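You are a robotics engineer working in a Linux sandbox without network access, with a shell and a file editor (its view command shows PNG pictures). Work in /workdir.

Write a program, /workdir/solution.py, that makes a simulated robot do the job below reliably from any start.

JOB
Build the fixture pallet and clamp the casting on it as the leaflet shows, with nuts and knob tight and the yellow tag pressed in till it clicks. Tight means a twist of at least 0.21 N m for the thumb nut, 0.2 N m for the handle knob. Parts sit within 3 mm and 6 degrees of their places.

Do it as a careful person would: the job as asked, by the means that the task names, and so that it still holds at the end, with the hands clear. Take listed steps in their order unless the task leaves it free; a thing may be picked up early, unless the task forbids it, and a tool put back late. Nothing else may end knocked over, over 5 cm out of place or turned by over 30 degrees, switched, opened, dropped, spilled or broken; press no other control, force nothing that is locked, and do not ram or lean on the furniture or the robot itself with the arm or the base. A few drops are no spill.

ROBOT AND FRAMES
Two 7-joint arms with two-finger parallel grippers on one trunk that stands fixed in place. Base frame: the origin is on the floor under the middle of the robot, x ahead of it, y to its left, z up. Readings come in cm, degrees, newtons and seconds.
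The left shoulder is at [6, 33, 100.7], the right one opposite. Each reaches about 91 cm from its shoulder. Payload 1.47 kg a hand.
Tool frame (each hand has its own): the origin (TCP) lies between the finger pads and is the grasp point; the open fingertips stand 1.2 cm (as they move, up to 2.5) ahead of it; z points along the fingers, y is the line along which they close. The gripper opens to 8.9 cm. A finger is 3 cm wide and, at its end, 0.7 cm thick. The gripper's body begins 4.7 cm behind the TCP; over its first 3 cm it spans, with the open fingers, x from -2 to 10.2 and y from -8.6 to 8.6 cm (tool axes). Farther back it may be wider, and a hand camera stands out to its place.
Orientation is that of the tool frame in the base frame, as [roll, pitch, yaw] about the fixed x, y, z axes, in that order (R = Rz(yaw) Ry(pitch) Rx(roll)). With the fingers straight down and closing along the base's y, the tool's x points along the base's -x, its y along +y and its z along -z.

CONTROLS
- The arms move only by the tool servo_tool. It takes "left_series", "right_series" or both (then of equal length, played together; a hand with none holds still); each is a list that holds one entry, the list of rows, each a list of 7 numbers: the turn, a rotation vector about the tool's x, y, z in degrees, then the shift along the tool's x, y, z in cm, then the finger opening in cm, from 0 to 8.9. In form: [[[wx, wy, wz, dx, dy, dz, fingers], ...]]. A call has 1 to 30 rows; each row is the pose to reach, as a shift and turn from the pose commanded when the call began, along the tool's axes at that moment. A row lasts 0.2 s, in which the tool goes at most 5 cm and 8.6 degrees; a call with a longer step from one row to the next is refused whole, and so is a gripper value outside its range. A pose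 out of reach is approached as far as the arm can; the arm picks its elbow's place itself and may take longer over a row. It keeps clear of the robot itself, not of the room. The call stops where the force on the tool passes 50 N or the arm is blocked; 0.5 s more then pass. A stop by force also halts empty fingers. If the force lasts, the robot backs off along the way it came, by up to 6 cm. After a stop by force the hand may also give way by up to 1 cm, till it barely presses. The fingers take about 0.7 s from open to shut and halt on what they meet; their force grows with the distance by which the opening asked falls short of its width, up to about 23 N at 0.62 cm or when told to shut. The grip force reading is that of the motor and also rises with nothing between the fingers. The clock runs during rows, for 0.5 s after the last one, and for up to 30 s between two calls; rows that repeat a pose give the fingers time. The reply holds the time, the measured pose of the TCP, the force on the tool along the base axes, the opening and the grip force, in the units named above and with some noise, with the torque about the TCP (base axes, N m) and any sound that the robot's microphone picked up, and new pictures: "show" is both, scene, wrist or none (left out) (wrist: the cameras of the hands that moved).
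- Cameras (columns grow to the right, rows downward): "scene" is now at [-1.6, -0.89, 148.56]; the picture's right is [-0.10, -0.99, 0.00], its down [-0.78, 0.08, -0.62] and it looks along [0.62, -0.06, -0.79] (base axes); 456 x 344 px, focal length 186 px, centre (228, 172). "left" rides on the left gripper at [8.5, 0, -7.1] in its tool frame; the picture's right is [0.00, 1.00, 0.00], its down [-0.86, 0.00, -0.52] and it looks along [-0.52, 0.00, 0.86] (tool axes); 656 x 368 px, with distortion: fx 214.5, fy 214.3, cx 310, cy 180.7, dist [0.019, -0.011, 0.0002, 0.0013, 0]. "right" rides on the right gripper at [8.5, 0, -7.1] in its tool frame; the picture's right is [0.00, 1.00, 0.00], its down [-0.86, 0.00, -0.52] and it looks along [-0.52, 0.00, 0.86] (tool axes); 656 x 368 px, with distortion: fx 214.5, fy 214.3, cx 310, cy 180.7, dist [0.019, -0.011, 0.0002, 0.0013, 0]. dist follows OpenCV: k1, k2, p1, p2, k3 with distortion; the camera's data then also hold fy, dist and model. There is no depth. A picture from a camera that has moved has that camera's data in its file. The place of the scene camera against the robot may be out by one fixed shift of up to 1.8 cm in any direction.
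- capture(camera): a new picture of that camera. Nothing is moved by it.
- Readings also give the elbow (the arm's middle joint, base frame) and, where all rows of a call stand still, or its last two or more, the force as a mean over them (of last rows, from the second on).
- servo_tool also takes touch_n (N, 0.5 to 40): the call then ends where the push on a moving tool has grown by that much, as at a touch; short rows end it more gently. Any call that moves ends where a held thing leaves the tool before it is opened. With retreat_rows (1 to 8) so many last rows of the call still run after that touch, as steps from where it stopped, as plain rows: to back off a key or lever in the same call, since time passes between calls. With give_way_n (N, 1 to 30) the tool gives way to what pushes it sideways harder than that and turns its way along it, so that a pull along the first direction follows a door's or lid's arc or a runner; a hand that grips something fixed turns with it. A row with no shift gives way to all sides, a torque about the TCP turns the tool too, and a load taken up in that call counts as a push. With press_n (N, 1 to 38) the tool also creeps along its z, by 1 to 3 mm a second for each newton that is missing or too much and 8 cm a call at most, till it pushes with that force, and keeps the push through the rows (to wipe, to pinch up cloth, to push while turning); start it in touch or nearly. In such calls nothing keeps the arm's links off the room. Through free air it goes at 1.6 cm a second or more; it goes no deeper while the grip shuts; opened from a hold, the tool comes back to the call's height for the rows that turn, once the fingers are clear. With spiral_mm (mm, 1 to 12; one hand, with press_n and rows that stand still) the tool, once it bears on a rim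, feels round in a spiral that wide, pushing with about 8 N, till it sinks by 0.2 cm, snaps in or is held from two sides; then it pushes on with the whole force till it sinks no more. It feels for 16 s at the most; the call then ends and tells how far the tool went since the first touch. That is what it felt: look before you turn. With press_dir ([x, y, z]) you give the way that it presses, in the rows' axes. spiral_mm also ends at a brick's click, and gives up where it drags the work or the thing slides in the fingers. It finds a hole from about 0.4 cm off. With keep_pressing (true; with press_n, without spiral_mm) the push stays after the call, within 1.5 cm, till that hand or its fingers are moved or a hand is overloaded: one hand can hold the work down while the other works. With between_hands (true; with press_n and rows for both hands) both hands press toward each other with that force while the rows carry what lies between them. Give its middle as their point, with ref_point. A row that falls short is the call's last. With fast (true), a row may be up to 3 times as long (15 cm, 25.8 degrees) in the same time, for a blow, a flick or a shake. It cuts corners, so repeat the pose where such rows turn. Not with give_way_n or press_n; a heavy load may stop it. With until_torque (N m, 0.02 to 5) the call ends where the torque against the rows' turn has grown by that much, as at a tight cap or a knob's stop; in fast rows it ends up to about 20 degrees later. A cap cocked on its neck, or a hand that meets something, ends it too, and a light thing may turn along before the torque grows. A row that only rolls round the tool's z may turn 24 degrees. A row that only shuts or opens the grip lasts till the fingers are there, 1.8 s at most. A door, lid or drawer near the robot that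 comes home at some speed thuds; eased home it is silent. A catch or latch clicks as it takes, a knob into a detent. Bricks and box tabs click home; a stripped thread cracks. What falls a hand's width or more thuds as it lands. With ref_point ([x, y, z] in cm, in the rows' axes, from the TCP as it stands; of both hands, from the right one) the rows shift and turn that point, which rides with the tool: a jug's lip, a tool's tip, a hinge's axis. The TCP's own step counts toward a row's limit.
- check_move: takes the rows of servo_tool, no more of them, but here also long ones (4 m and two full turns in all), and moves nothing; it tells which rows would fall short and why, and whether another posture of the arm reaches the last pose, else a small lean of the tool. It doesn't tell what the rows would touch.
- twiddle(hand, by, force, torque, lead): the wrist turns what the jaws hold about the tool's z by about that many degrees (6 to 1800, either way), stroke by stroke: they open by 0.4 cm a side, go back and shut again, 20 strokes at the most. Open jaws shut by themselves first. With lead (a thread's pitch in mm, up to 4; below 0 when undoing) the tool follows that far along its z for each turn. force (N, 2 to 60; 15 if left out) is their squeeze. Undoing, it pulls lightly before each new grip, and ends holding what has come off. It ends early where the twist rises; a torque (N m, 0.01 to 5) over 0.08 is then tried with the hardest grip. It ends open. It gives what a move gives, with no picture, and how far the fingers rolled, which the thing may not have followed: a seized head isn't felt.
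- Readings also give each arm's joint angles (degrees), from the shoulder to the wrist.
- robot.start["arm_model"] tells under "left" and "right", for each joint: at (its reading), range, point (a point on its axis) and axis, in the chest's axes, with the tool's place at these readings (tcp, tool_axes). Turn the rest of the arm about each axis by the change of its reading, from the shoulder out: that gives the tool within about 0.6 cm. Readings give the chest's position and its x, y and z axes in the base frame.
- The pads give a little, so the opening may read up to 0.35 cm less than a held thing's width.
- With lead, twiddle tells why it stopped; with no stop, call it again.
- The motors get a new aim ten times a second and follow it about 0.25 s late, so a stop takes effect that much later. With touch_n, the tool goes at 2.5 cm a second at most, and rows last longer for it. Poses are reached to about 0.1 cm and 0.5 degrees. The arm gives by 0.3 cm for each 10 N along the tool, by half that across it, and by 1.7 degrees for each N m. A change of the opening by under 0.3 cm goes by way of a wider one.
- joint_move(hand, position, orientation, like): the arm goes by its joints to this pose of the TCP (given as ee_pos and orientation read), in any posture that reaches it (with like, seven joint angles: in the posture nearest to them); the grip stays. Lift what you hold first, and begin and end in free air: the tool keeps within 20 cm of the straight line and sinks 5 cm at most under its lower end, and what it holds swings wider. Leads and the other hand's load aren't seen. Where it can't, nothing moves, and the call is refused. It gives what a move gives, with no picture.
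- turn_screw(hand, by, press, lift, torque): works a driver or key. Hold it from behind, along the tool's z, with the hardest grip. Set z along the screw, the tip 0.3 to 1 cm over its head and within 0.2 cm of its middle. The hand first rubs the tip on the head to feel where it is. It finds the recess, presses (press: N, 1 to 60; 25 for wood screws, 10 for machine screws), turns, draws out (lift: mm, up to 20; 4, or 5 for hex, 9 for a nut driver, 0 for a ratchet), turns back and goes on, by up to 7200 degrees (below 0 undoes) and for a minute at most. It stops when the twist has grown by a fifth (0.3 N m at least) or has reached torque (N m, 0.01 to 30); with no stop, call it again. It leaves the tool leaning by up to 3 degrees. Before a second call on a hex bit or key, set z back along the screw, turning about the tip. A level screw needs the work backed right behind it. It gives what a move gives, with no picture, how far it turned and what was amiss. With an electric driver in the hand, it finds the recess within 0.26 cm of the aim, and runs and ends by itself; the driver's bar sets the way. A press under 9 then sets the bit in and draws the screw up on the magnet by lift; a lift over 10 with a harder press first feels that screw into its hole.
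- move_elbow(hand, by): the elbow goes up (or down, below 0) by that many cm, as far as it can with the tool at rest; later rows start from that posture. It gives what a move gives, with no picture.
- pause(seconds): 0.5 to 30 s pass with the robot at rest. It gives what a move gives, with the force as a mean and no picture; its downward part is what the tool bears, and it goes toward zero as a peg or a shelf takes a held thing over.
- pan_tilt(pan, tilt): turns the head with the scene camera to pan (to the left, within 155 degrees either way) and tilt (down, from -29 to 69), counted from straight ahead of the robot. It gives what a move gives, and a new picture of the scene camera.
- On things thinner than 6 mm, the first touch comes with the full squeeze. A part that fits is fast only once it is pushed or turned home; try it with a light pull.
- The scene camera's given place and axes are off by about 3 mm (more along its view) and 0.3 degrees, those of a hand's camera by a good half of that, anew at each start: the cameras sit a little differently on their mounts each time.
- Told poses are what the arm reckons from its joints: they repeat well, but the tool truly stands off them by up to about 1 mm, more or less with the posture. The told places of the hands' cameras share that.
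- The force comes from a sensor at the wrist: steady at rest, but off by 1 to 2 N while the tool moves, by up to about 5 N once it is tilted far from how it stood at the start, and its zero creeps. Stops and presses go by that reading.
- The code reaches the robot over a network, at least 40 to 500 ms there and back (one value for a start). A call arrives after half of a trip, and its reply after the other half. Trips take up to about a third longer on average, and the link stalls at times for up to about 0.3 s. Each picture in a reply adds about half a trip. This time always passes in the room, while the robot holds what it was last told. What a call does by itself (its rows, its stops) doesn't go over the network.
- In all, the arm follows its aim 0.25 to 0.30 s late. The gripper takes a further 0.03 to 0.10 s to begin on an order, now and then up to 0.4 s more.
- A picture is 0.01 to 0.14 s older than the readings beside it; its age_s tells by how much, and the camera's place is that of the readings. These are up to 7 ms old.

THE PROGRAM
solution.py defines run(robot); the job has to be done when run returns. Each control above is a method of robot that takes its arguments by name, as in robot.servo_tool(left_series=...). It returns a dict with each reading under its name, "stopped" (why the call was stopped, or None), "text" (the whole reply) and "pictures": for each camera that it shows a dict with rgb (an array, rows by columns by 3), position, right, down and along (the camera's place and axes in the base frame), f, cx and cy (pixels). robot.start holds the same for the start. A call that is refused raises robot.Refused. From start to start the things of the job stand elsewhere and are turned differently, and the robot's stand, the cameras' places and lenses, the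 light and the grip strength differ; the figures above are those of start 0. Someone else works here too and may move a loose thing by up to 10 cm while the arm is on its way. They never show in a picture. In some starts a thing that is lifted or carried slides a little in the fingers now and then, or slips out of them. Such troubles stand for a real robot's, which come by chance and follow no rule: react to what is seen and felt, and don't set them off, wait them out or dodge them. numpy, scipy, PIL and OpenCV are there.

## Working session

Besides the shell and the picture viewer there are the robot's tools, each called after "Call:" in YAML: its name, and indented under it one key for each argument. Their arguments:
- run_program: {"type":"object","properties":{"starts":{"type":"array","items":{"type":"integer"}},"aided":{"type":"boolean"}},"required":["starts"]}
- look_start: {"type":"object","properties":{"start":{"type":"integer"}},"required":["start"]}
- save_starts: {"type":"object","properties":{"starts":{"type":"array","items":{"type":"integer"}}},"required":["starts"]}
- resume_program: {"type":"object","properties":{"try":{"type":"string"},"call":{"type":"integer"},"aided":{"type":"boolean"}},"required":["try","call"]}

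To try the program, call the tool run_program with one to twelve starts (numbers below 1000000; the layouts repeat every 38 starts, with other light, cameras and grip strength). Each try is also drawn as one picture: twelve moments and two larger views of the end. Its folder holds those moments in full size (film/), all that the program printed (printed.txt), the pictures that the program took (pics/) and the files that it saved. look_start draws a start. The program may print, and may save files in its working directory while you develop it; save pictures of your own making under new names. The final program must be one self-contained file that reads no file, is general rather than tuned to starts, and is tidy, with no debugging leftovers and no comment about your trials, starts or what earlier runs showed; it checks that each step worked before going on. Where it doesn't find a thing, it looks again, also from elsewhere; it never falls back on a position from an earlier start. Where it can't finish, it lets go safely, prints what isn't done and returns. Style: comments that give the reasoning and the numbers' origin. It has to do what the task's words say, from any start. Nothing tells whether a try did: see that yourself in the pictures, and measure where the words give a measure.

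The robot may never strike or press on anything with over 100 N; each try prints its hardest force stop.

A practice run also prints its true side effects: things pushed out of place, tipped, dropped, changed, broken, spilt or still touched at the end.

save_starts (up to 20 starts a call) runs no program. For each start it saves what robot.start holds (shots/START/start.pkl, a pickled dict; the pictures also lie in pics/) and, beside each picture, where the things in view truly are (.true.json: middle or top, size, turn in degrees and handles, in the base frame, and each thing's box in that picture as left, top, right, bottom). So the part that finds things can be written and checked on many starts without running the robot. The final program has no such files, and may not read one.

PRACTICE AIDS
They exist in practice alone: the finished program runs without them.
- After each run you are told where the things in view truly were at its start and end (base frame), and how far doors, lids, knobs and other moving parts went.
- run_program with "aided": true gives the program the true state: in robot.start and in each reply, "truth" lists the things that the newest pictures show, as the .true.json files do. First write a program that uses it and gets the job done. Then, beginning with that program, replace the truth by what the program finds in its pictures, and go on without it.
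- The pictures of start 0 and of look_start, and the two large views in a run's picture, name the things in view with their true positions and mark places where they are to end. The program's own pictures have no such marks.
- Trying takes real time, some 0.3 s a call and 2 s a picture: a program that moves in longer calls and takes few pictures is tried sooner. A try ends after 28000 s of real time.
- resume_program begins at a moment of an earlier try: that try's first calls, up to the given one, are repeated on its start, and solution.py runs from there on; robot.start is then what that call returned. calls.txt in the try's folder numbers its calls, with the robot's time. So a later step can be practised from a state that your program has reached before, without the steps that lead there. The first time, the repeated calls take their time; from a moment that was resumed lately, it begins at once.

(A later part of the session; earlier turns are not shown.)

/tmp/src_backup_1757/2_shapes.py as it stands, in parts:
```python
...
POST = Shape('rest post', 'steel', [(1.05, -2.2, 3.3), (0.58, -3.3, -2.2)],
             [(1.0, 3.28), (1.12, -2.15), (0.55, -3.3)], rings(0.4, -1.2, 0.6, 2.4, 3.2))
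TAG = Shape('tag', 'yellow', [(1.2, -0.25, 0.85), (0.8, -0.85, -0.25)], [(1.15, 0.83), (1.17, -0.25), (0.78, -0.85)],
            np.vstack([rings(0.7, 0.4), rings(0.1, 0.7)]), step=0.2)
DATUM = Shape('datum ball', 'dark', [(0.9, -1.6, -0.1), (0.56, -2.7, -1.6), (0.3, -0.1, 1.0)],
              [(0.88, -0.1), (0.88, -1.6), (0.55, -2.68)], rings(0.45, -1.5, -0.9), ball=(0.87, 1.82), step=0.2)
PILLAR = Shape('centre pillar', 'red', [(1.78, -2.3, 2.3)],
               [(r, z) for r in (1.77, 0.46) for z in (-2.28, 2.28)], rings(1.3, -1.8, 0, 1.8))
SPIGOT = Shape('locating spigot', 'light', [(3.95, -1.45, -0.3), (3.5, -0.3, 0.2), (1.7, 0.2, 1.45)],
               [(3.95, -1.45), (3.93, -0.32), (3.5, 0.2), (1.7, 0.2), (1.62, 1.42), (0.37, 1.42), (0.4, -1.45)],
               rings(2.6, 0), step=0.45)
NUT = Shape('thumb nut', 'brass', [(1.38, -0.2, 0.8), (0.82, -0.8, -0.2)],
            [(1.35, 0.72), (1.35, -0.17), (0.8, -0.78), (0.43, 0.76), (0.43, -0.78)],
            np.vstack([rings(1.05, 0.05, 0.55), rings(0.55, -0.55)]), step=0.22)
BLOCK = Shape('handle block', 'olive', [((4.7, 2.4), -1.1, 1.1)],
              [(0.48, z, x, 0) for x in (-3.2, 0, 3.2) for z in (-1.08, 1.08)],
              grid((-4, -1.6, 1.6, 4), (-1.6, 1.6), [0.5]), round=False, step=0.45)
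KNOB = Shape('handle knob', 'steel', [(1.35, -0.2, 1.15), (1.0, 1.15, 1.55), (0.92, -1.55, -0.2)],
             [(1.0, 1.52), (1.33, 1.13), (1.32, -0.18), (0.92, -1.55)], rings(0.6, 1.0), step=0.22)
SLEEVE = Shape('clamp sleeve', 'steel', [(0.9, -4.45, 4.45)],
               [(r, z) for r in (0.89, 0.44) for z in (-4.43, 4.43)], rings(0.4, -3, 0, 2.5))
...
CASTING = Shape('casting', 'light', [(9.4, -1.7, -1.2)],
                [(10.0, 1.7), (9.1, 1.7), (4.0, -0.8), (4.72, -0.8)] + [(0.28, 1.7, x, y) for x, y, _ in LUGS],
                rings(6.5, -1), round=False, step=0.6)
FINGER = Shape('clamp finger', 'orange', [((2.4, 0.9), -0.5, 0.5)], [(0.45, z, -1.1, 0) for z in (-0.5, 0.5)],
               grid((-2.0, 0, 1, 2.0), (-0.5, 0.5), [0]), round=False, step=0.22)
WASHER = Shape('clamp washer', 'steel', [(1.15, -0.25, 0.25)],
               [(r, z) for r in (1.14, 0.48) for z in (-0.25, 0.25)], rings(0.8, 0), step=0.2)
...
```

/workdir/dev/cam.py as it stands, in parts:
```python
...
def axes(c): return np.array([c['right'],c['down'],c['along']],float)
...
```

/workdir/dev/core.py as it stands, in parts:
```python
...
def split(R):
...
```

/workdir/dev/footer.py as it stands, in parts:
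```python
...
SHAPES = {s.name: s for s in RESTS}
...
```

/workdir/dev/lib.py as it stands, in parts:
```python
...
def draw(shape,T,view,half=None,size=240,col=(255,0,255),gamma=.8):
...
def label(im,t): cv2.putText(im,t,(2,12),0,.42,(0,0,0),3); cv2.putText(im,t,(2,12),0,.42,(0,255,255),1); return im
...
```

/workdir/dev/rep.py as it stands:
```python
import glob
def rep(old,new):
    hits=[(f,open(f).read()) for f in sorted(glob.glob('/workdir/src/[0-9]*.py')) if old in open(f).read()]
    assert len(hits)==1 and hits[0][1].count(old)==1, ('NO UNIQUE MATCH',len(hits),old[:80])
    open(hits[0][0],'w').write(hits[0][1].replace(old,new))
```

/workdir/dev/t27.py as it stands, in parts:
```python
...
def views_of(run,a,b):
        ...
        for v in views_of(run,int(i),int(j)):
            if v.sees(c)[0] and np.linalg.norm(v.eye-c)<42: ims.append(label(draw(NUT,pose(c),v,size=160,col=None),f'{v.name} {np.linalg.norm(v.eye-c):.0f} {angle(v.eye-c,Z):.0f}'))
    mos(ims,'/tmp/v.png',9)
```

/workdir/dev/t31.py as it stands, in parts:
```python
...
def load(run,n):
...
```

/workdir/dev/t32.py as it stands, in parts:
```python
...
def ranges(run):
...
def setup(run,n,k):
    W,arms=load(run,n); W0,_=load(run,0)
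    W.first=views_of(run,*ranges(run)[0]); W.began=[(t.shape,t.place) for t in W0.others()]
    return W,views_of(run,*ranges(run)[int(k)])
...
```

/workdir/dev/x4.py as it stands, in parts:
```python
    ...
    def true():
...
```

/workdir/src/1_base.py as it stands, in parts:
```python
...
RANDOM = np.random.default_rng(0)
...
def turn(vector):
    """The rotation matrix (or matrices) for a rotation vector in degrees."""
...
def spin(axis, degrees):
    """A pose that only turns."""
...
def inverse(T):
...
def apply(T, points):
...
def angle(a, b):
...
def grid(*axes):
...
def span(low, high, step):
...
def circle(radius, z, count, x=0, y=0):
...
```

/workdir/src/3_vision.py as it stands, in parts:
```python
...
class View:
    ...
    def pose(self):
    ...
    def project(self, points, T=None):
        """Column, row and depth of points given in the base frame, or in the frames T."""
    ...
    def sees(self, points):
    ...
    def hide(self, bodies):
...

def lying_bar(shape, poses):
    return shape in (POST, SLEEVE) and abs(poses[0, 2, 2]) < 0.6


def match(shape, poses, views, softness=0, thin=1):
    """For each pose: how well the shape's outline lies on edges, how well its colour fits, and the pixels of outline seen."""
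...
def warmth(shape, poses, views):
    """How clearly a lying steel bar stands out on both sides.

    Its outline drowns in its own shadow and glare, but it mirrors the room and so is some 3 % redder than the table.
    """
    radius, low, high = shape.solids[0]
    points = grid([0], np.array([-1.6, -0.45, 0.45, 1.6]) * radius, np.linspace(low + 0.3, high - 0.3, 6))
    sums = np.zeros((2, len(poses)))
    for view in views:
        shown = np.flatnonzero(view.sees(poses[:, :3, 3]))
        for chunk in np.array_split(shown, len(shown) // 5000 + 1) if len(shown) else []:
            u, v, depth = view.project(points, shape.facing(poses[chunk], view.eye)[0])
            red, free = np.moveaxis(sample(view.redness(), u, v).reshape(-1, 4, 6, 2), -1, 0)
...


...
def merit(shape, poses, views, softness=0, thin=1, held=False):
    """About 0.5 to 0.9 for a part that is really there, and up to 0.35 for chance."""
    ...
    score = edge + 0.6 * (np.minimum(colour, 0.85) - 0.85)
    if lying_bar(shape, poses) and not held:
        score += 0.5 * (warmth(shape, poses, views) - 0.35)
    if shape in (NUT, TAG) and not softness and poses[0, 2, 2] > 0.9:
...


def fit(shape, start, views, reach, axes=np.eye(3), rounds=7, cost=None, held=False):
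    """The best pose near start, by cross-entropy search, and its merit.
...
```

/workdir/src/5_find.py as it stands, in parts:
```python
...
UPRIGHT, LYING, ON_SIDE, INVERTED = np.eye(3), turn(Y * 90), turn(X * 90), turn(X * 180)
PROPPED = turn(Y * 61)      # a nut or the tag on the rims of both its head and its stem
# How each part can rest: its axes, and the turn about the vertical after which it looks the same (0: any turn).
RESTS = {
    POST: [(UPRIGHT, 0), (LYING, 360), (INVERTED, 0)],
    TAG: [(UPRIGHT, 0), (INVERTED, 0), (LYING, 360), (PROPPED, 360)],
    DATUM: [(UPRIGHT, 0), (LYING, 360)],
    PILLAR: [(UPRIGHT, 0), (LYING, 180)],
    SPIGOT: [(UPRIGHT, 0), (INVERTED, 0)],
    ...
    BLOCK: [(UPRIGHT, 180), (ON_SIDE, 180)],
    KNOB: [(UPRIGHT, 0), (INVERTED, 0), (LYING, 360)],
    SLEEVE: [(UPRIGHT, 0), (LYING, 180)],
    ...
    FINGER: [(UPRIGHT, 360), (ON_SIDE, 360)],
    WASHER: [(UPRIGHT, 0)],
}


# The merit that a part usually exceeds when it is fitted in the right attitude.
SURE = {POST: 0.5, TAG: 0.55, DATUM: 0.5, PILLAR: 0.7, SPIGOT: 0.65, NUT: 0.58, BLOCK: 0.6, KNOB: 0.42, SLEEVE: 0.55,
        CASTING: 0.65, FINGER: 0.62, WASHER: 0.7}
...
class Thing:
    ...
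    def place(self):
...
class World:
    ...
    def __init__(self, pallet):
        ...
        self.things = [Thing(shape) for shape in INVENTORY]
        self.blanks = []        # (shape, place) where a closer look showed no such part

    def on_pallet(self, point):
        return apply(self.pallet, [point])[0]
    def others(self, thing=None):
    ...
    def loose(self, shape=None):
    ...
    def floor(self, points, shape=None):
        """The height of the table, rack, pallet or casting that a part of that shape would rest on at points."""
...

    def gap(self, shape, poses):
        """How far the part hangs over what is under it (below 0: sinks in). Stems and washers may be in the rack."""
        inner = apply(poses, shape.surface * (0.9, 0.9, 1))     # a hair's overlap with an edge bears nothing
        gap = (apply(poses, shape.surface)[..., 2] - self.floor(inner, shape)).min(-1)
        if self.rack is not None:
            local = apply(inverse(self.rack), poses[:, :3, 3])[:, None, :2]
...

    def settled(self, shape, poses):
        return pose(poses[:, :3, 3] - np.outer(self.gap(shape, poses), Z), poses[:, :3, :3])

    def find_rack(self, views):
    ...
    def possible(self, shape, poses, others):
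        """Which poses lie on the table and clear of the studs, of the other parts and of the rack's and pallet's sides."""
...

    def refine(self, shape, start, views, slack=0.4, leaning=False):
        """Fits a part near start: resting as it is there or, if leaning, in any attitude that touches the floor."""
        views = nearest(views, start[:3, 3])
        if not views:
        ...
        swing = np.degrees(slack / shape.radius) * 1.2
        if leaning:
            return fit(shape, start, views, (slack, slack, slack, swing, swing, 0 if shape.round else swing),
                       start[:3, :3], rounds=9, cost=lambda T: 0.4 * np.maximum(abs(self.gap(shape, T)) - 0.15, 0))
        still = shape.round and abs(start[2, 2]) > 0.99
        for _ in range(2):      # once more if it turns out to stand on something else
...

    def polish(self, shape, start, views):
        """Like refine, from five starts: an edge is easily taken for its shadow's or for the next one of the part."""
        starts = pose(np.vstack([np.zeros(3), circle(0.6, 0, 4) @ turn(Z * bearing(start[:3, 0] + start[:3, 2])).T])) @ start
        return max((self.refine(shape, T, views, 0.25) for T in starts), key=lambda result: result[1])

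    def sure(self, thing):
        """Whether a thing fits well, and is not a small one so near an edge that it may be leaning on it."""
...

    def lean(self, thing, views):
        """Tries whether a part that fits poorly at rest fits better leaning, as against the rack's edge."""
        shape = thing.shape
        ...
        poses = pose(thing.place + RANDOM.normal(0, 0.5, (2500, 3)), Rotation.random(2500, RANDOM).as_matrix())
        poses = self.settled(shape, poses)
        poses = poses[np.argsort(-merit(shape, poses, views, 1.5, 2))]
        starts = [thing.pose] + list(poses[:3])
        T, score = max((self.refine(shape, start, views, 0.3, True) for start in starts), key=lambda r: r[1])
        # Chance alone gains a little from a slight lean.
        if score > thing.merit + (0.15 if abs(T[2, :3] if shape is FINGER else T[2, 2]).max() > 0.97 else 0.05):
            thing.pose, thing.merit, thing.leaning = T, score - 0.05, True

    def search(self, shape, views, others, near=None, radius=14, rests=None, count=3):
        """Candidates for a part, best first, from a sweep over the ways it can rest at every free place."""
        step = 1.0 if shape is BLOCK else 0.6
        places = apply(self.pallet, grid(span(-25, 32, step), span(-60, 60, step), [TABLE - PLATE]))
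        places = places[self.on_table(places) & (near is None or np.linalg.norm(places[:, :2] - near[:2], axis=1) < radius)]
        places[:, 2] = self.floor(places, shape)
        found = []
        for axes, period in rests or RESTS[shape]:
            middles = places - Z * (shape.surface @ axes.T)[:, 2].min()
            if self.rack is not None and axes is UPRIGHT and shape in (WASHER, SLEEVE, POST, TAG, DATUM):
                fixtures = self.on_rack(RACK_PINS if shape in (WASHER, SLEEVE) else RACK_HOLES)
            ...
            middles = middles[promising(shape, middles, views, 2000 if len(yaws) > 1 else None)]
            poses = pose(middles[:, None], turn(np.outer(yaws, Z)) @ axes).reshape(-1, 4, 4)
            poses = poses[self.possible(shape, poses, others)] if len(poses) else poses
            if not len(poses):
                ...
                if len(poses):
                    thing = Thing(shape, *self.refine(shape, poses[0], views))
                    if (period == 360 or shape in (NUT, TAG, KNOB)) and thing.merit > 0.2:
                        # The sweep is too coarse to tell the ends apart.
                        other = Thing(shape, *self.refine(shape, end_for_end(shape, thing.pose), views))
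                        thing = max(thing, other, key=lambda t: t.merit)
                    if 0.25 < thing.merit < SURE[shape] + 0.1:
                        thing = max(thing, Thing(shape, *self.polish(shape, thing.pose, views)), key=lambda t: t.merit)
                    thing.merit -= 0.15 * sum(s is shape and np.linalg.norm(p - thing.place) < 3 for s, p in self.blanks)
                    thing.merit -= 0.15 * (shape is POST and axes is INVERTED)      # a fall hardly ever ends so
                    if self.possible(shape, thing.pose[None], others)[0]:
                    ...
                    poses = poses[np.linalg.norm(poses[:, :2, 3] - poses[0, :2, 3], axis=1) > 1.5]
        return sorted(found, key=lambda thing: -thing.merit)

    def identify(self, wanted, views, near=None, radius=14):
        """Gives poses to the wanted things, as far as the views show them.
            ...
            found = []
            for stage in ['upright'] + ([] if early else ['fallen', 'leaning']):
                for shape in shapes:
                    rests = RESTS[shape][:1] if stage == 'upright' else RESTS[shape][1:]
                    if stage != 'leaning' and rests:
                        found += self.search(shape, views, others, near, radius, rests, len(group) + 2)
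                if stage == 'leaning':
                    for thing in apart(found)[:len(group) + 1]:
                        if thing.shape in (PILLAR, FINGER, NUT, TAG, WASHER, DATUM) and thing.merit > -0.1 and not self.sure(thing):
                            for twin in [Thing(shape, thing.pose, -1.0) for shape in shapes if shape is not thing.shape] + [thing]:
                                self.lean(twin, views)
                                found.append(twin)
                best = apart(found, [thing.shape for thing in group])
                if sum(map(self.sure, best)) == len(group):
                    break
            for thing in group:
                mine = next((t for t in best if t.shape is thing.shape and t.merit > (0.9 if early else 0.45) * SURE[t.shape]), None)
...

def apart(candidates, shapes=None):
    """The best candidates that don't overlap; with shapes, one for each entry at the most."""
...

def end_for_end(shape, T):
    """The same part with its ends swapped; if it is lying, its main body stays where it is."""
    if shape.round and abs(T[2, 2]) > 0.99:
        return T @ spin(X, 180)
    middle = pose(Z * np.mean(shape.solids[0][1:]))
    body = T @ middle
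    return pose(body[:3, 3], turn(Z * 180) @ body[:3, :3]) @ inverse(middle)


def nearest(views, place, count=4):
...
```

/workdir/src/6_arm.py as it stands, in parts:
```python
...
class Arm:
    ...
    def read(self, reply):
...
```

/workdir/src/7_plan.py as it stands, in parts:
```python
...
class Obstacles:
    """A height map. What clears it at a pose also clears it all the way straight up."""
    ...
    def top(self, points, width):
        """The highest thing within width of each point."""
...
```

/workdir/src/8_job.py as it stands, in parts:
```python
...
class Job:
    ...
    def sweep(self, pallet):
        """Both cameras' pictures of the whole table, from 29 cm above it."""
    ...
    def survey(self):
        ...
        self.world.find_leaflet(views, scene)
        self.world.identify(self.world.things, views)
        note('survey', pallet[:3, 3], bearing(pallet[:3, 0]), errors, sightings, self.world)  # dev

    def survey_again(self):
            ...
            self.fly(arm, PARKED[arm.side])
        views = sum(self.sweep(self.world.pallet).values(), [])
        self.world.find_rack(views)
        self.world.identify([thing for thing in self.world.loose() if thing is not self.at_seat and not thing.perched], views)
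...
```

View /tmp/v.png

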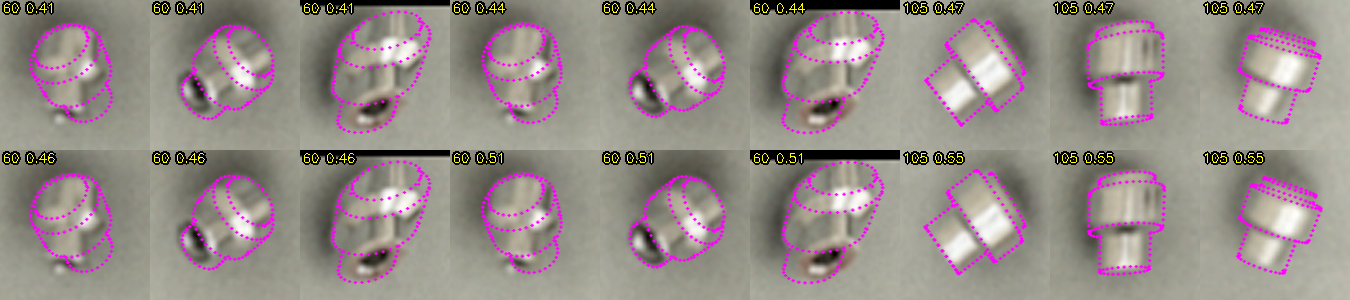

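```bash
cd /workdir; cat > /tmp/e.py <<'EOF'
from rep import rep
# knob: warmth, bevel rest
rep("""def lying_bar(shape, poses):
    return shape in (POST, SLEEVE) and abs(poses[0, 2, 2]) < 0.6
""", """def lying_bar(shape, poses):
    return shape in (POST, SLEEVE, KNOB) and abs(poses[0, 2, 2]) < 0.75
""")
rep('''    """How clearly a lying steel bar stands out on both sides.
''', '''    """How clearly a lying steel bar or the knob stands out on both sides.
''')
rep("    if lying_bar(shape, poses) and not held:\n", "    if (lying_bar(shape, poses) or shape is KNOB) and not held:\n")
rep("KNOB: 0.42,", "KNOB: 0.5,")
rep("""PROPPED = turn(Y * 61)      # a nut or the tag on the rims of both its head and its stem
""", """PROPPED = turn(Y * 61)      # a nut or the tag on the rims of both its head and its stem
ON_BEVEL = turn(Y * 131)    # the knob on the bevel of its head
""")
rep("KNOB: [(UPRIGHT, 0), (INVERTED, 0), (LYING, 360)],", "KNOB: [(UPRIGHT, 0), (INVERTED, 0), (LYING, 360), (ON_BEVEL, 360)],")
rep("""        self.blanks = []        # (shape, place) where a closer look showed no such part
""", """        self.blanks = []        # (shape, place) where a closer look showed no such part
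        self.first_views, self.first_places = [], {}
""")
# leaning on anything
rep('''    def gap(self, shape, poses):
        """How far the part hangs over what is under it (below 0: sinks in). Stems and washers may be in the rack."""
        inner = apply(poses, shape.surface * (0.9, 0.9, 1))     # a hair's overlap with an edge bears nothing
        gap = (apply(poses, shape.surface)[..., 2] - self.floor(inner, shape)).min(-1)
''', '''    def gap(self, shape, poses, ground=None):
        """How far the part hangs over what is under it (below 0: sinks in). Stems and washers may be in the rack.

        ground is a height map, for a part that may also lean on others.
        """
        inner = apply(poses, shape.surface * (0.9, 0.9, 1))     # a hair's overlap with an edge bears nothing
        gap = (apply(poses, shape.surface)[..., 2] - (ground.top(inner, 0) if ground else self.floor(inner, shape))).min(-1)
''')
rep('''    def settled(self, shape, poses):
        return pose(poses[:, :3, 3] - np.outer(self.gap(shape, poses), Z), poses[:, :3, :3])
''', '''    def settled(self, shape, poses, ground=None):
        return pose(poses[:, :3, 3] - np.outer(self.gap(shape, poses, ground), Z), poses[:, :3, :3])
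''')
rep('''    def refine(self, shape, start, views, slack=0.4, leaning=False):
        """Fits a part near start: resting as it is there or, if leaning, in any attitude that touches the floor."""
''', '''    def refine(self, shape, start, views, slack=0.4, ground=None):
        """Fits a part near start: resting as it is there or, given the ground, in any attitude that touches that."""
''')
rep('''        if leaning:
            return fit(shape, start, views, (slack, slack, slack, swing, swing, 0 if shape.round else swing),
                       start[:3, :3], rounds=9, cost=lambda T: 0.4 * np.maximum(abs(self.gap(shape, T)) - 0.15, 0))
''', '''        if ground:      # so much freedom gains 0.05 by chance
            return fit(shape, start, views, (slack, slack, slack, swing, swing, 0 if shape.round else swing), start[:3, :3],
                       rounds=9, cost=lambda T: 0.05 + 0.4 * np.maximum(abs(self.gap(shape, T, ground)) - 0.15, 0))
''')
rep('''    def polish(self, shape, start, views):
''', '''    def polish(self, shape, start, views, ground=None):
''')
rep("self.refine(shape, T, views, 0.25) for T in starts)", "self.refine(shape, T, views, 0.25, ground) for T in starts)")
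rep("    def lean(self, thing, views):\n", "    def lean(self, thing, views, ground):\n")
rep("        poses = self.settled(shape, poses)\n        poses = poses[np.argsort(-merit(shape, poses, views, 1.5, 2))]\n        starts = [thing.pose]",
    "        poses = self.settled(shape, poses, ground)\n        poses = poses[np.argsort(-merit(shape, poses, views, 1.5, 2))]\n        starts = [thing.pose]")
rep('''        T, score = max((self.refine(shape, start, views, 0.3, True) for start in starts), key=lambda r: r[1])
        # Chance alone gains a little from a slight lean.
        if score > thing.merit + (0.15 if abs(T[2, :3] if shape is FINGER else T[2, 2]).max() > 0.97 else 0.05):
            thing.pose, thing.merit, thing.leaning = T, score - 0.05, True
''', '''        T, score = max((self.refine(shape, start, views, 0.3, ground) for start in starts), key=lambda r: r[1])
        score -= self.doubt(shape, T)
        if score > thing.merit + 0.1 * (abs(T[2, :3] if shape is FINGER else T[2, 2]).max() > 0.97):     # hardly a lean
            thing.pose, thing.merit, thing.leaning = T, score, True

    def remember(self, views):
        """Keeps the first survey, and where the parts stood of those kinds that were all seen clearly."""
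        self.first_views = views
        self.first_places = {shape: np.array([thing.place for thing in self.loose(shape)]) for shape in RESTS
                             if all(thing.merit > 0.8 * SURE[shape] for thing in self.loose(shape))}

    def doubt(self, shape, T):
        """What speaks against a part at T: an earlier look in vain, or that the same edges showed before it can have come."""
        doubt = 0.15 * sum(s is shape and np.linalg.norm(p - T[:3, 3]) < 3 for s, p in self.blanks)
        if shape in self.first_places and np.linalg.norm(self.first_places[shape] - T[:3, 3], axis=1).min() > shape.radius + 1:
            doubt += 0.7 * max(merit(shape, T[None], nearest(self.first_views, T[:3, 3]))[0], 0)
        return doubt
''')
rep('''    def search(self, shape, views, others, near=None, radius=14, rests=None, count=3):
        """Candidates for a part, best first, from a sweep over the ways it can rest at every free place."""
        step = 1.0 if shape is BLOCK else 0.6
''', '''    def search(self, shape, views, others, near=None, radius=14, rests=None, count=3, ground=None):
        """Candidates for a part, best first, from a sweep over the ways it can rest at every free place.

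        Given the ground, it is a sweep over the ways it can lie askew across an edge or another part.
        """
        step = 1.0 if shape is BLOCK or ground and shape in (SPIGOT, CASTING) else 0.6
''')
rep('''        places[:, 2] = self.floor(places, shape)
        found = []
''', '''        places[:, 2] = self.floor(places, shape)
        if ground:
            places = places[ground.top(places, round(shape.radius)) > places[:, 2] + 0.4]
        found = []
''')
rep('''            poses = pose(middles[:, None], turn(np.outer(yaws, Z)) @ axes).reshape(-1, 4, 4)
''', '''            poses = np.concatenate([slumped(shape, middles, yaw, axes, ground) if ground else pose(middles, turn(Z * yaw) @ axes)
                                    for yaw in yaws])
''')
rep('''                    thing = Thing(shape, *self.refine(shape, poses[0], views))
''', '''                    thing = Thing(shape, *self.refine(shape, poses[0], views, ground=ground))
''')
rep('''                        other = Thing(shape, *self.refine(shape, end_for_end(shape, thing.pose), views))
''', '''                        other = Thing(shape, *self.refine(shape, end_for_end(shape, thing.pose), views, ground=ground))
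''')
rep('''self.polish(shape, thing.pose, views)), key=lambda t: t.merit)
                    thing.merit -= 0.15 * sum(s is shape and np.linalg.norm(p - thing.place) < 3 for s, p in self.blanks)
''', '''self.polish(shape, thing.pose, views, ground)), key=lambda t: t.merit)
                    thing.leaning = bool(ground)
''')
rep('''        return sorted(found, key=lambda thing: -thing.merit)
''', '''        for thing in found:
            thing.merit -= self.doubt(shape, thing.pose) if thing.merit > 0.1 else 0
        return sorted(found, key=lambda thing: -thing.merit)
''')
rep('''            for stage in ['upright'] + ([] if early else ['fallen', 'leaning']):
                for shape in shapes:
                    rests = RESTS[shape][:1] if stage == 'upright' else RESTS[shape][1:]
                    if stage != 'leaning' and rests:
                        found += self.search(shape, views, others, near, radius, rests, len(group) + 2)
                if stage == 'leaning':
                    for thing in apart(found)[:len(group) + 1]:
                        if thing.shape in (PILLAR, FINGER, NUT, TAG, WASHER, DATUM) and thing.merit > -0.1 and not self.sure(thing):
                            for twin in [Thing(shape, thing.pose, -1.0) for shape in shapes if shape is not thing.shape] + [thing]:
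                                self.lean(twin, views)
                                found.append(twin)
                best = apart(found, [thing.shape for thing in group])
                if sum(map(self.sure, best)) == len(group):
                    break
''', '''            for stage in ['upright'] + ([] if early else ['fallen', 'leaning', 'askew']):
                ground = Obstacles(self.heights()) if stage in ('leaning', 'askew') else None
                for shape in shapes:
                    rests = {'upright': RESTS[shape][:1], 'fallen': RESTS[shape][1:], 'askew': FLATTEST.get(shape)}.get(stage)
                    if rests:
                        found += self.search(shape, views, others, near, radius, rests, len(group) + 2, ground)
                for thing in apart(found)[:len(group) + 1] if stage == 'leaning' else []:
                    if thing.shape.radius < 3 and thing.merit > -0.1 and not self.sure(thing):
                        for twin in [Thing(shape, thing.pose, -1.0) for shape in shapes if shape is not thing.shape] + [thing]:
                            self.lean(twin, views, ground)
                            found.append(twin)
                best = apart(found, [thing.shape for thing in group])
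                if sum(self.sure(t) or stage == 'leaning' and t.merit > 0.85 * SURE[t.shape] for t in best) == len(group):
                    break
''')
rep('''    WASHER: [(UPRIGHT, 0)],
}


''', '''    WASHER: [(UPRIGHT, 0)],
}
# The rests in which the longer parts may come to lie across something.
FLATTEST = {shape: RESTS[shape][1:2] for shape in (POST, DATUM, PILLAR, SLEEVE)} \\
    | {shape: RESTS[shape][:1] for shape in (SPIGOT, BLOCK, CASTING, FINGER)}
''')
rep('''def end_for_end(shape, T):
    """The same part with its ends swapped; if it is lying, its main body stays where it is."""
    if shape.round and abs(T[2, 2]) > 0.99:
        return T @ spin(X, 180)
    middle = pose(Z * np.mean(shape.solids[0][1:]))
    body = T @ middle
    return pose(body[:3, 3], turn(Z * 180) @ body[:3, :3]) @ inverse(middle)
''', '''def slumped(shape, middles, yaw, axes, ground):
    """Poses over the middles, each tilted as brings the part lowest. Those that stay level are left out."""
    tilted = turn(Z * yaw) @ turn(np.vstack([np.zeros(3)] + [circle(a, 0, 8) for a in (8, 16, 25, 35)])) @ axes
    under = shape.surface[(shape.surface @ axes.T)[:, 2] < -0.25]
    offsets = (under[::len(under) // 50 + 1] @ np.swapaxes(tilted, 1, 2)).astype(np.float32)
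    heights = np.array([(ground.top(middles[:, None].astype(np.float32) + o, 0) - o[:, 2]).max(1) for o in offsets])
    best = heights.argmin(0)
    return pose(np.c_[middles[:, :2], heights.min(0)], tilted[best])[best > 0]


def end_for_end(shape, T):
    """The same part with its ends swapped; if it is lying, its main body stays where it is."""
    if shape.round and abs(T[2, 2]) > 0.99:
        return T @ spin(X, 180)
    middle = pose(Z * np.mean(shape.solids[0][1:]))
    body = T @ middle
    if shape in FLATTEST:
        return body @ spin(X if shape.round else Z, 180) @ inverse(middle)
    return pose(body[:3, 3], turn(Z * 180) @ body[:3, :3]) @ inverse(middle)
''')
rep("""        self.world.identify(self.world.things, views)
""", """        self.world.identify(self.world.things, views)
        self.world.remember(views)
""")
rep("""        views = sum(self.sweep(self.world.pallet).values(), [])
""", """        # Each time from a little elsewhere, in case something was hidden.
        views = sum(self.sweep(pose(RANDOM.uniform((-4, -5, 0), (0, 5, 0))) @ self.world.pallet).values(), [])
""")
EOF
cd dev; PYTHONPATH=. python /tmp/e.py; python - <<'EOF'
import re
s=open('/workdir/dev/t32.py').read()
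s=s.replace("W.first=views_of(run,*ranges(run)[0]); W.began=[(t.shape,t.place) for t in W0.others()]","W0.remember(views_of(run,*ranges(run)[0])); W.first=W.first_views=W0.first_views; W.first_places=W0.first_places")
open('/workdir/dev/t32.py','w').write(s)
EOF
cat > t33.py <<'EOF'
"""identify all loose things in a run's k-th survey: run:state:k:SHAPES"""
from t32 import *
cv2.setNumThreads(1)
def one(a):
    run,n,k,names=a.split(':'); W,views=setup(run,n,k); t0=time.time(); shapes=[globals()[x] for x in names.split(',')]
    W.identify(W.loose() if '!' in a else [t for t in W.loose() if t.shape in shapes],views); ims=[]; out=f'{a} {time.time()-t0:.0f}s'
    for t in W.loose():
        if t.shape in shapes:
            out+=f'\n   {t.shape.name} '+('?' if t.pose is None else f'{t.place} {t.pose[:3,2]} m{t.merit:.2f} lean {t.leaning}')
            if t.pose is not None: ims+=[label(draw(t.shape,t.pose,v,size=170),f'{run[9:]}:{k} {t.merit:.2f}') for v in nearest(views,t.place)[:2]]
    return out,ims
if __name__=='__main__':
    from multiprocessing import Pool
    ims=[]
    with Pool(2) as p:
        for o,i in p.imap(one,sys.argv[1:]): print(o); ims+=i
    mos(ims,'/tmp/v.png',8)
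EOF
rm /tmp/v.png; python t33.py 019_start9:10:7:KNOB 019_start9:13:14:KNOB,CASTING 019_start13:10:13:KNOB 019_start19:10:10:KNOB 019_start1:3:1:POST 019_start9:3:2:POST 019_start13:7:9:SPIGOT 019_start13:5:8:DATUM 019_start19:3:2:POST 019_start13:2:1:POST
```

```text
019_start9:10:7:KNOB 9s
   handle knob [52.   32.47 75.93] [-0.1  -0.42 -0.9 ] m0.46 lean True
019_start9:13:14:KNOB,CASTING 12s
   handle knob [47.37 42.55 75.35] [0.99 0.11 0.  ] m0.52 lean False
   casting ?
019_start13:10:13:KNOB 2s
   handle knob [52.76 53.77 75.55] [ 0. -0. -1.] m0.59 lean False
019_start19:10:10:KNOB 8s
   handle knob ?
019_start1:3:1:POST 13s
   rest post [ 68.62 -11.69  75.05] [-0.97  0.26  0.  ] m0.29 lean False
019_start9:3:2:POST 15s
   rest post ?
019_start13:7:9:SPIGOT 4s
   locating spigot [56.11 12.76 77.22] [-0.02  0.5   0.87] m0.75 lean True
019_start13:5:8:DATUM 7s
   datum ball [68.   -8.72 76.59] [-0.02  0.55  0.84] m0.56 lean True
019_start19:3:2:POST 13s
   rest post [83.21  1.81 75.05] [ 0.51 -0.86  0.  ] m0.40 lean False
019_start13:2:1:POST 13s
   rest post [ 68.68 -38.69  76.65] [ 0.48  0.88 -0.  ] m0.65 lean False
   rest post [ 68.   -11.67  75.05] [-1.    0.03 -0.  ] m0.42 lean False
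```

View /tmp/v.png

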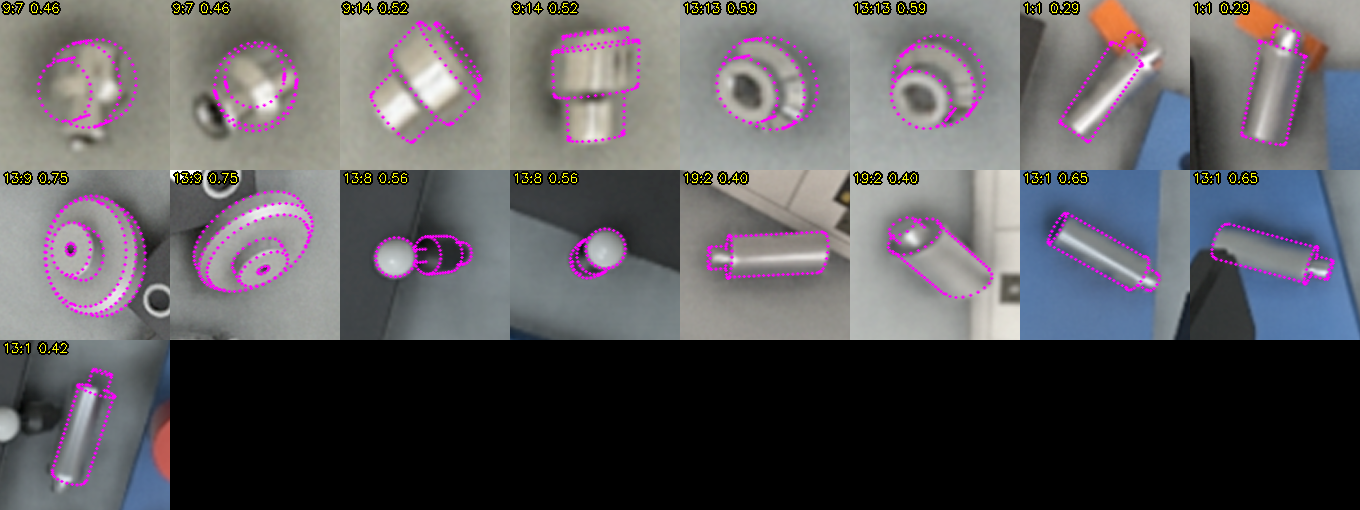

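```bash
cd /workdir/dev; cat > q.py <<'EOF'
from t32 import *
ims=[]
def crops(views,c,half,n=4,size=220):
    c=np.array(c); return [label(draw(NUT,pose(c),v,size=size,col=None,half=half*v.K[0,0]/v.project(c[None])[2][0]),f'{v.name} {np.linalg.norm(v.eye-c):.0f} {angle(v.eye-c,Z):.0f}') for v in sorted([v for v in views if v.sees(c)[0]],key=lambda v:np.linalg.norm(v.eye-c))[:n]]
W,views=setup('019_start9',13,14); ims+=crops(views,(62,12,82),16,3)
W,views=setup('019_start9',3,2); ims+=crops(views,(72,-8,75.5),8,3)
W,views=setup('019_start9',10,7); c=np.array((52,32,75.3)); vs=nearest(views,c)
for tilt in (115,131):
    poses=W.settled(KNOB,pose(c+grid(span(-1,1,.3),span(-1,1,.3),[0])[:,None],turn(np.outer(np.arange(0,360,20),Z))@turn(Y*tilt)).reshape(-1,4,4))
    T,s=W.refine(KNOB,poses[merit(KNOB,poses,vs,1.5).argmax()],vs,0.25); print(T[:3,3],T[:3,2],s)
    ims+=[label(draw(KNOB,T,v,size=220),f'{tilt} {s:.2f}') for v in vs[:3]]
mos(ims,'/tmp/v.png',6)
EOF
python q.py; python - <<'EOF'
import json,glob
for f in glob.glob('/workdir/shots/*/pics/*.true.json')[:60]:
    d=json.load(open(f)); d=d if isinstance(d,list) else d.get('things',d)
    k=[t for t in d if 'knob' in t['name']]
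    if k: print(k[0]); break
EOF
```

```text
[51.9  31.93 75.71] [ 0.09  0.9  -0.42] 0.4167832382207628
[51.86 31.87 75.77] [ 0.23  0.72 -0.66] 0.43755789918236343
```

View /tmp/v.png

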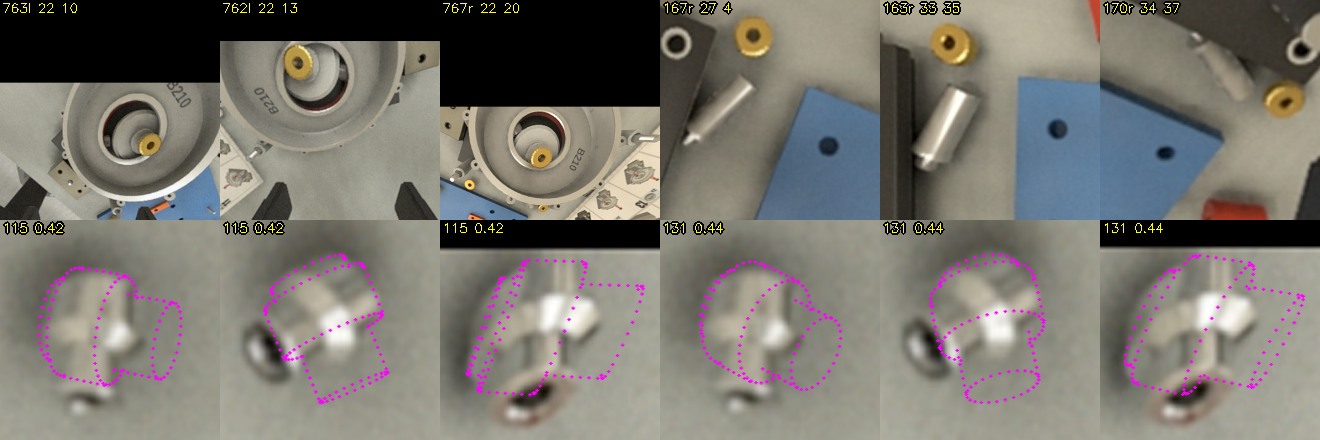

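```bash
cd /workdir/dev; cat > q.py <<'EOF'
from t32 import *
ims=[]
W,views=setup('019_start9',3,2); c=np.array((71,-5,75.05))
others=[t for t in W.others() if t.placed or t.shape is not POST]; W.hide(views,others)
print([(v.name,v.sees(c)[0]) for v in sorted(views,key=lambda v:np.linalg.norm(v.eye-c))[:8]])
vs=nearest(views,c)
poses=pose(c+grid(span(-3,3,.4),span(-3,3,.4),[0])[:,None],turn(np.outer(np.arange(0,360,10),Z))@LYING).reshape(-1,4,4)
T,s=W.polish(POST,poses[merit(POST,poses,vs,1.5).argmax()],vs); print(T[:3,3],T[:3,2],s,match(POST,T[None],vs),warmth(POST,T[None],vs),W.doubt(POST,T),W.possible(POST,T[None],others),W.gap(POST,T[None]))
ims+=[label(draw(POST,T,v,size=220),f'{v.name}') for v in vs]
for t in W.search(POST,views,others,rests=RESTS[POST][1:2],count=3): print(t.place,t.merit)
W,views=setup('019_start9',13,14); cast=W.things[-1]; cast.pose=None; W.hide(views,W.others()); g=Obstacles(W.heights())
t0=time.time()
for t in W.search(CASTING,views,W.others(),rests=FLATTEST[CASTING],ground=g): print(t.place,t.pose[:3,2],t.merit,time.time()-t0)
c=W.pallet[:3,3]+(0,0,9); vs=nearest(views,c)
poses=pose(c+RANDOM.normal(0,2,(60000,3)),turn(RANDOM.normal(0,15,(60000,3))*(1,1,0)))
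T,s=fit(CASTING,poses[merit(CASTING,poses,vs,3,4).argmax()],vs,(1,1,1,5,5,5),rounds=12); print(T[:3,3]-W.pallet[:3,3],T[:3,2],s,W.gap(CASTING,T[None],g),W.possible(CASTING,T[None],W.others()))
ims+=[label(draw(CASTING,T,v,size=220),f'{v.name}') for v in vs[:2]]
mos(ims,'/tmp/v.png',6)
EOF
python q.py
```

```text
[('167r', np.True_), ('169r', np.False_), ('170r', np.True_), ('165l', np.False_), ('166r', np.False_), ('163r', np.True_), ('166l', np.True_), ('164r', np.False_)]
[71.13 -4.76 75.05] [ 0.9  -0.43  0.  ] 0.1395575333045104 (array([0.16]), array([0.99]), array([665.19])) [0.3] 0.0 [False] [0.]
[47.14  7.6  77.95] 0.1682739983124721
[83.13 12.18 82.76] [-0.6  -0.01  0.8 ] 0.05133769502217565 1.676774263381958
[83.99 25.54 84.58] [-0.5   0.1   0.86] 0.005626728622865201 1.6769750118255615
[85.55 11.98 86.62] [-0.52 -0.01  0.85] -0.03634795042724742 1.6770579814910889Traceback (most recent call last):
  File "/workdir/dev/q.py", line 16, in <module>
    T,s=fit(CASTING,poses[merit(CASTING,poses,vs,3,4).argmax()],vs,(1,1,1,5,5,5),rounds=12); print(T[:3,3]-W.pallet[:3,3],T[:3,2],s,W.gap(CASTING,T[None],g),W.possible(CASTING,T[None],W.others()))
        ~~~^^^^^^^^^^^^^^^^^^^^^^^^^^^^^^^^^^^^^^^^^^^^^^^^^^^^^^^^^^^^^^^^^^^^^^^^^^^^^^^^
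  File "/workdir/src/3_vision.py", line 217, in fit
    pixel = min(np.linalg.norm(v.eye - start[:3, 3]) / v.K[0, 0] for v in views)
ValueError: min() iterable argument is empty
```

View /tmp/v.png

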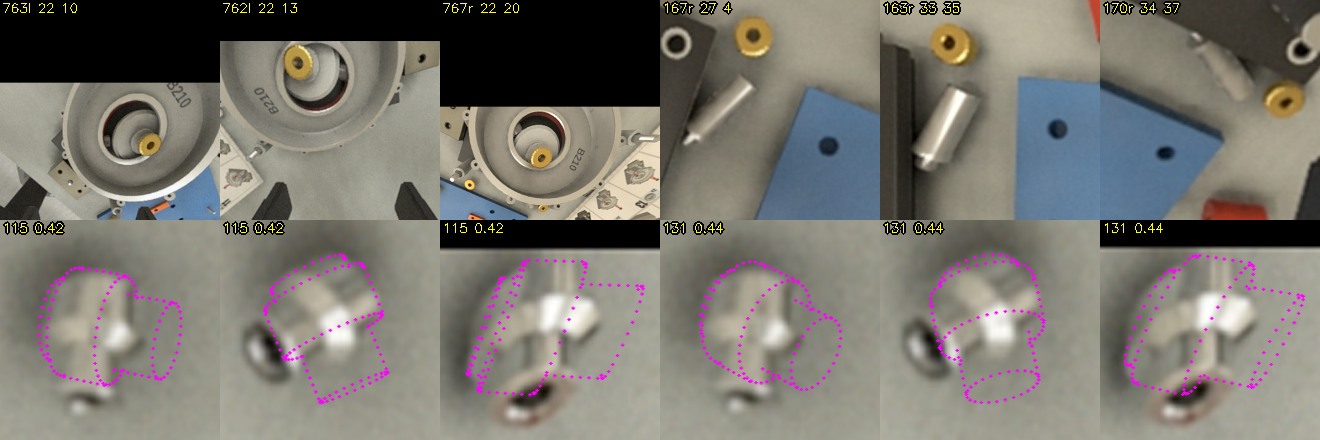

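```bash
cd /workdir/dev; cat > /tmp/e.py <<'EOF'
from rep import rep
rep("""            self.hide(views, others)
            found = []
""", """            self.hide(views, [] if CASTING in kinds else others)      # it is too big to be hidden
            found = []
""")
EOF
PYTHONPATH=. python /tmp/e.py; sed -i 's/cast.pose=None; W.hide(views,W.others())/cast.pose=None; W.hide(views,[])/' q.py; rm /tmp/v.png; python q.py
```

```text
[('167r', np.True_), ('169r', np.False_), ('170r', np.True_), ('165l', np.False_), ('166r', np.False_), ('163r', np.True_), ('166l', np.True_), ('164r', np.False_)]
[71.13 -4.76 75.05] [ 0.9  -0.43  0.  ] 0.1395575333045104 (array([0.16]), array([0.99]), array([665.19])) [0.3] 0.0 [False] [0.]
[47.14  7.6  77.95] 0.1682739983124721
[83.92 25.63 84.66] [-0.49  0.11  0.87] 0.10621539337631712 1.788543701171875
[85.76 12.21 87.12] [-0.51 -0.08  0.85] 0.07152397640605422 1.7887401580810547
[62.49  9.44 86.25] [-0.03  0.63  0.77] -0.003019078447838025 1.788825511932373
[-0.84  2.47  6.8 ] [-0.17  0.44  0.88] 0.6784063292450405 [-3.62] [ True]
```

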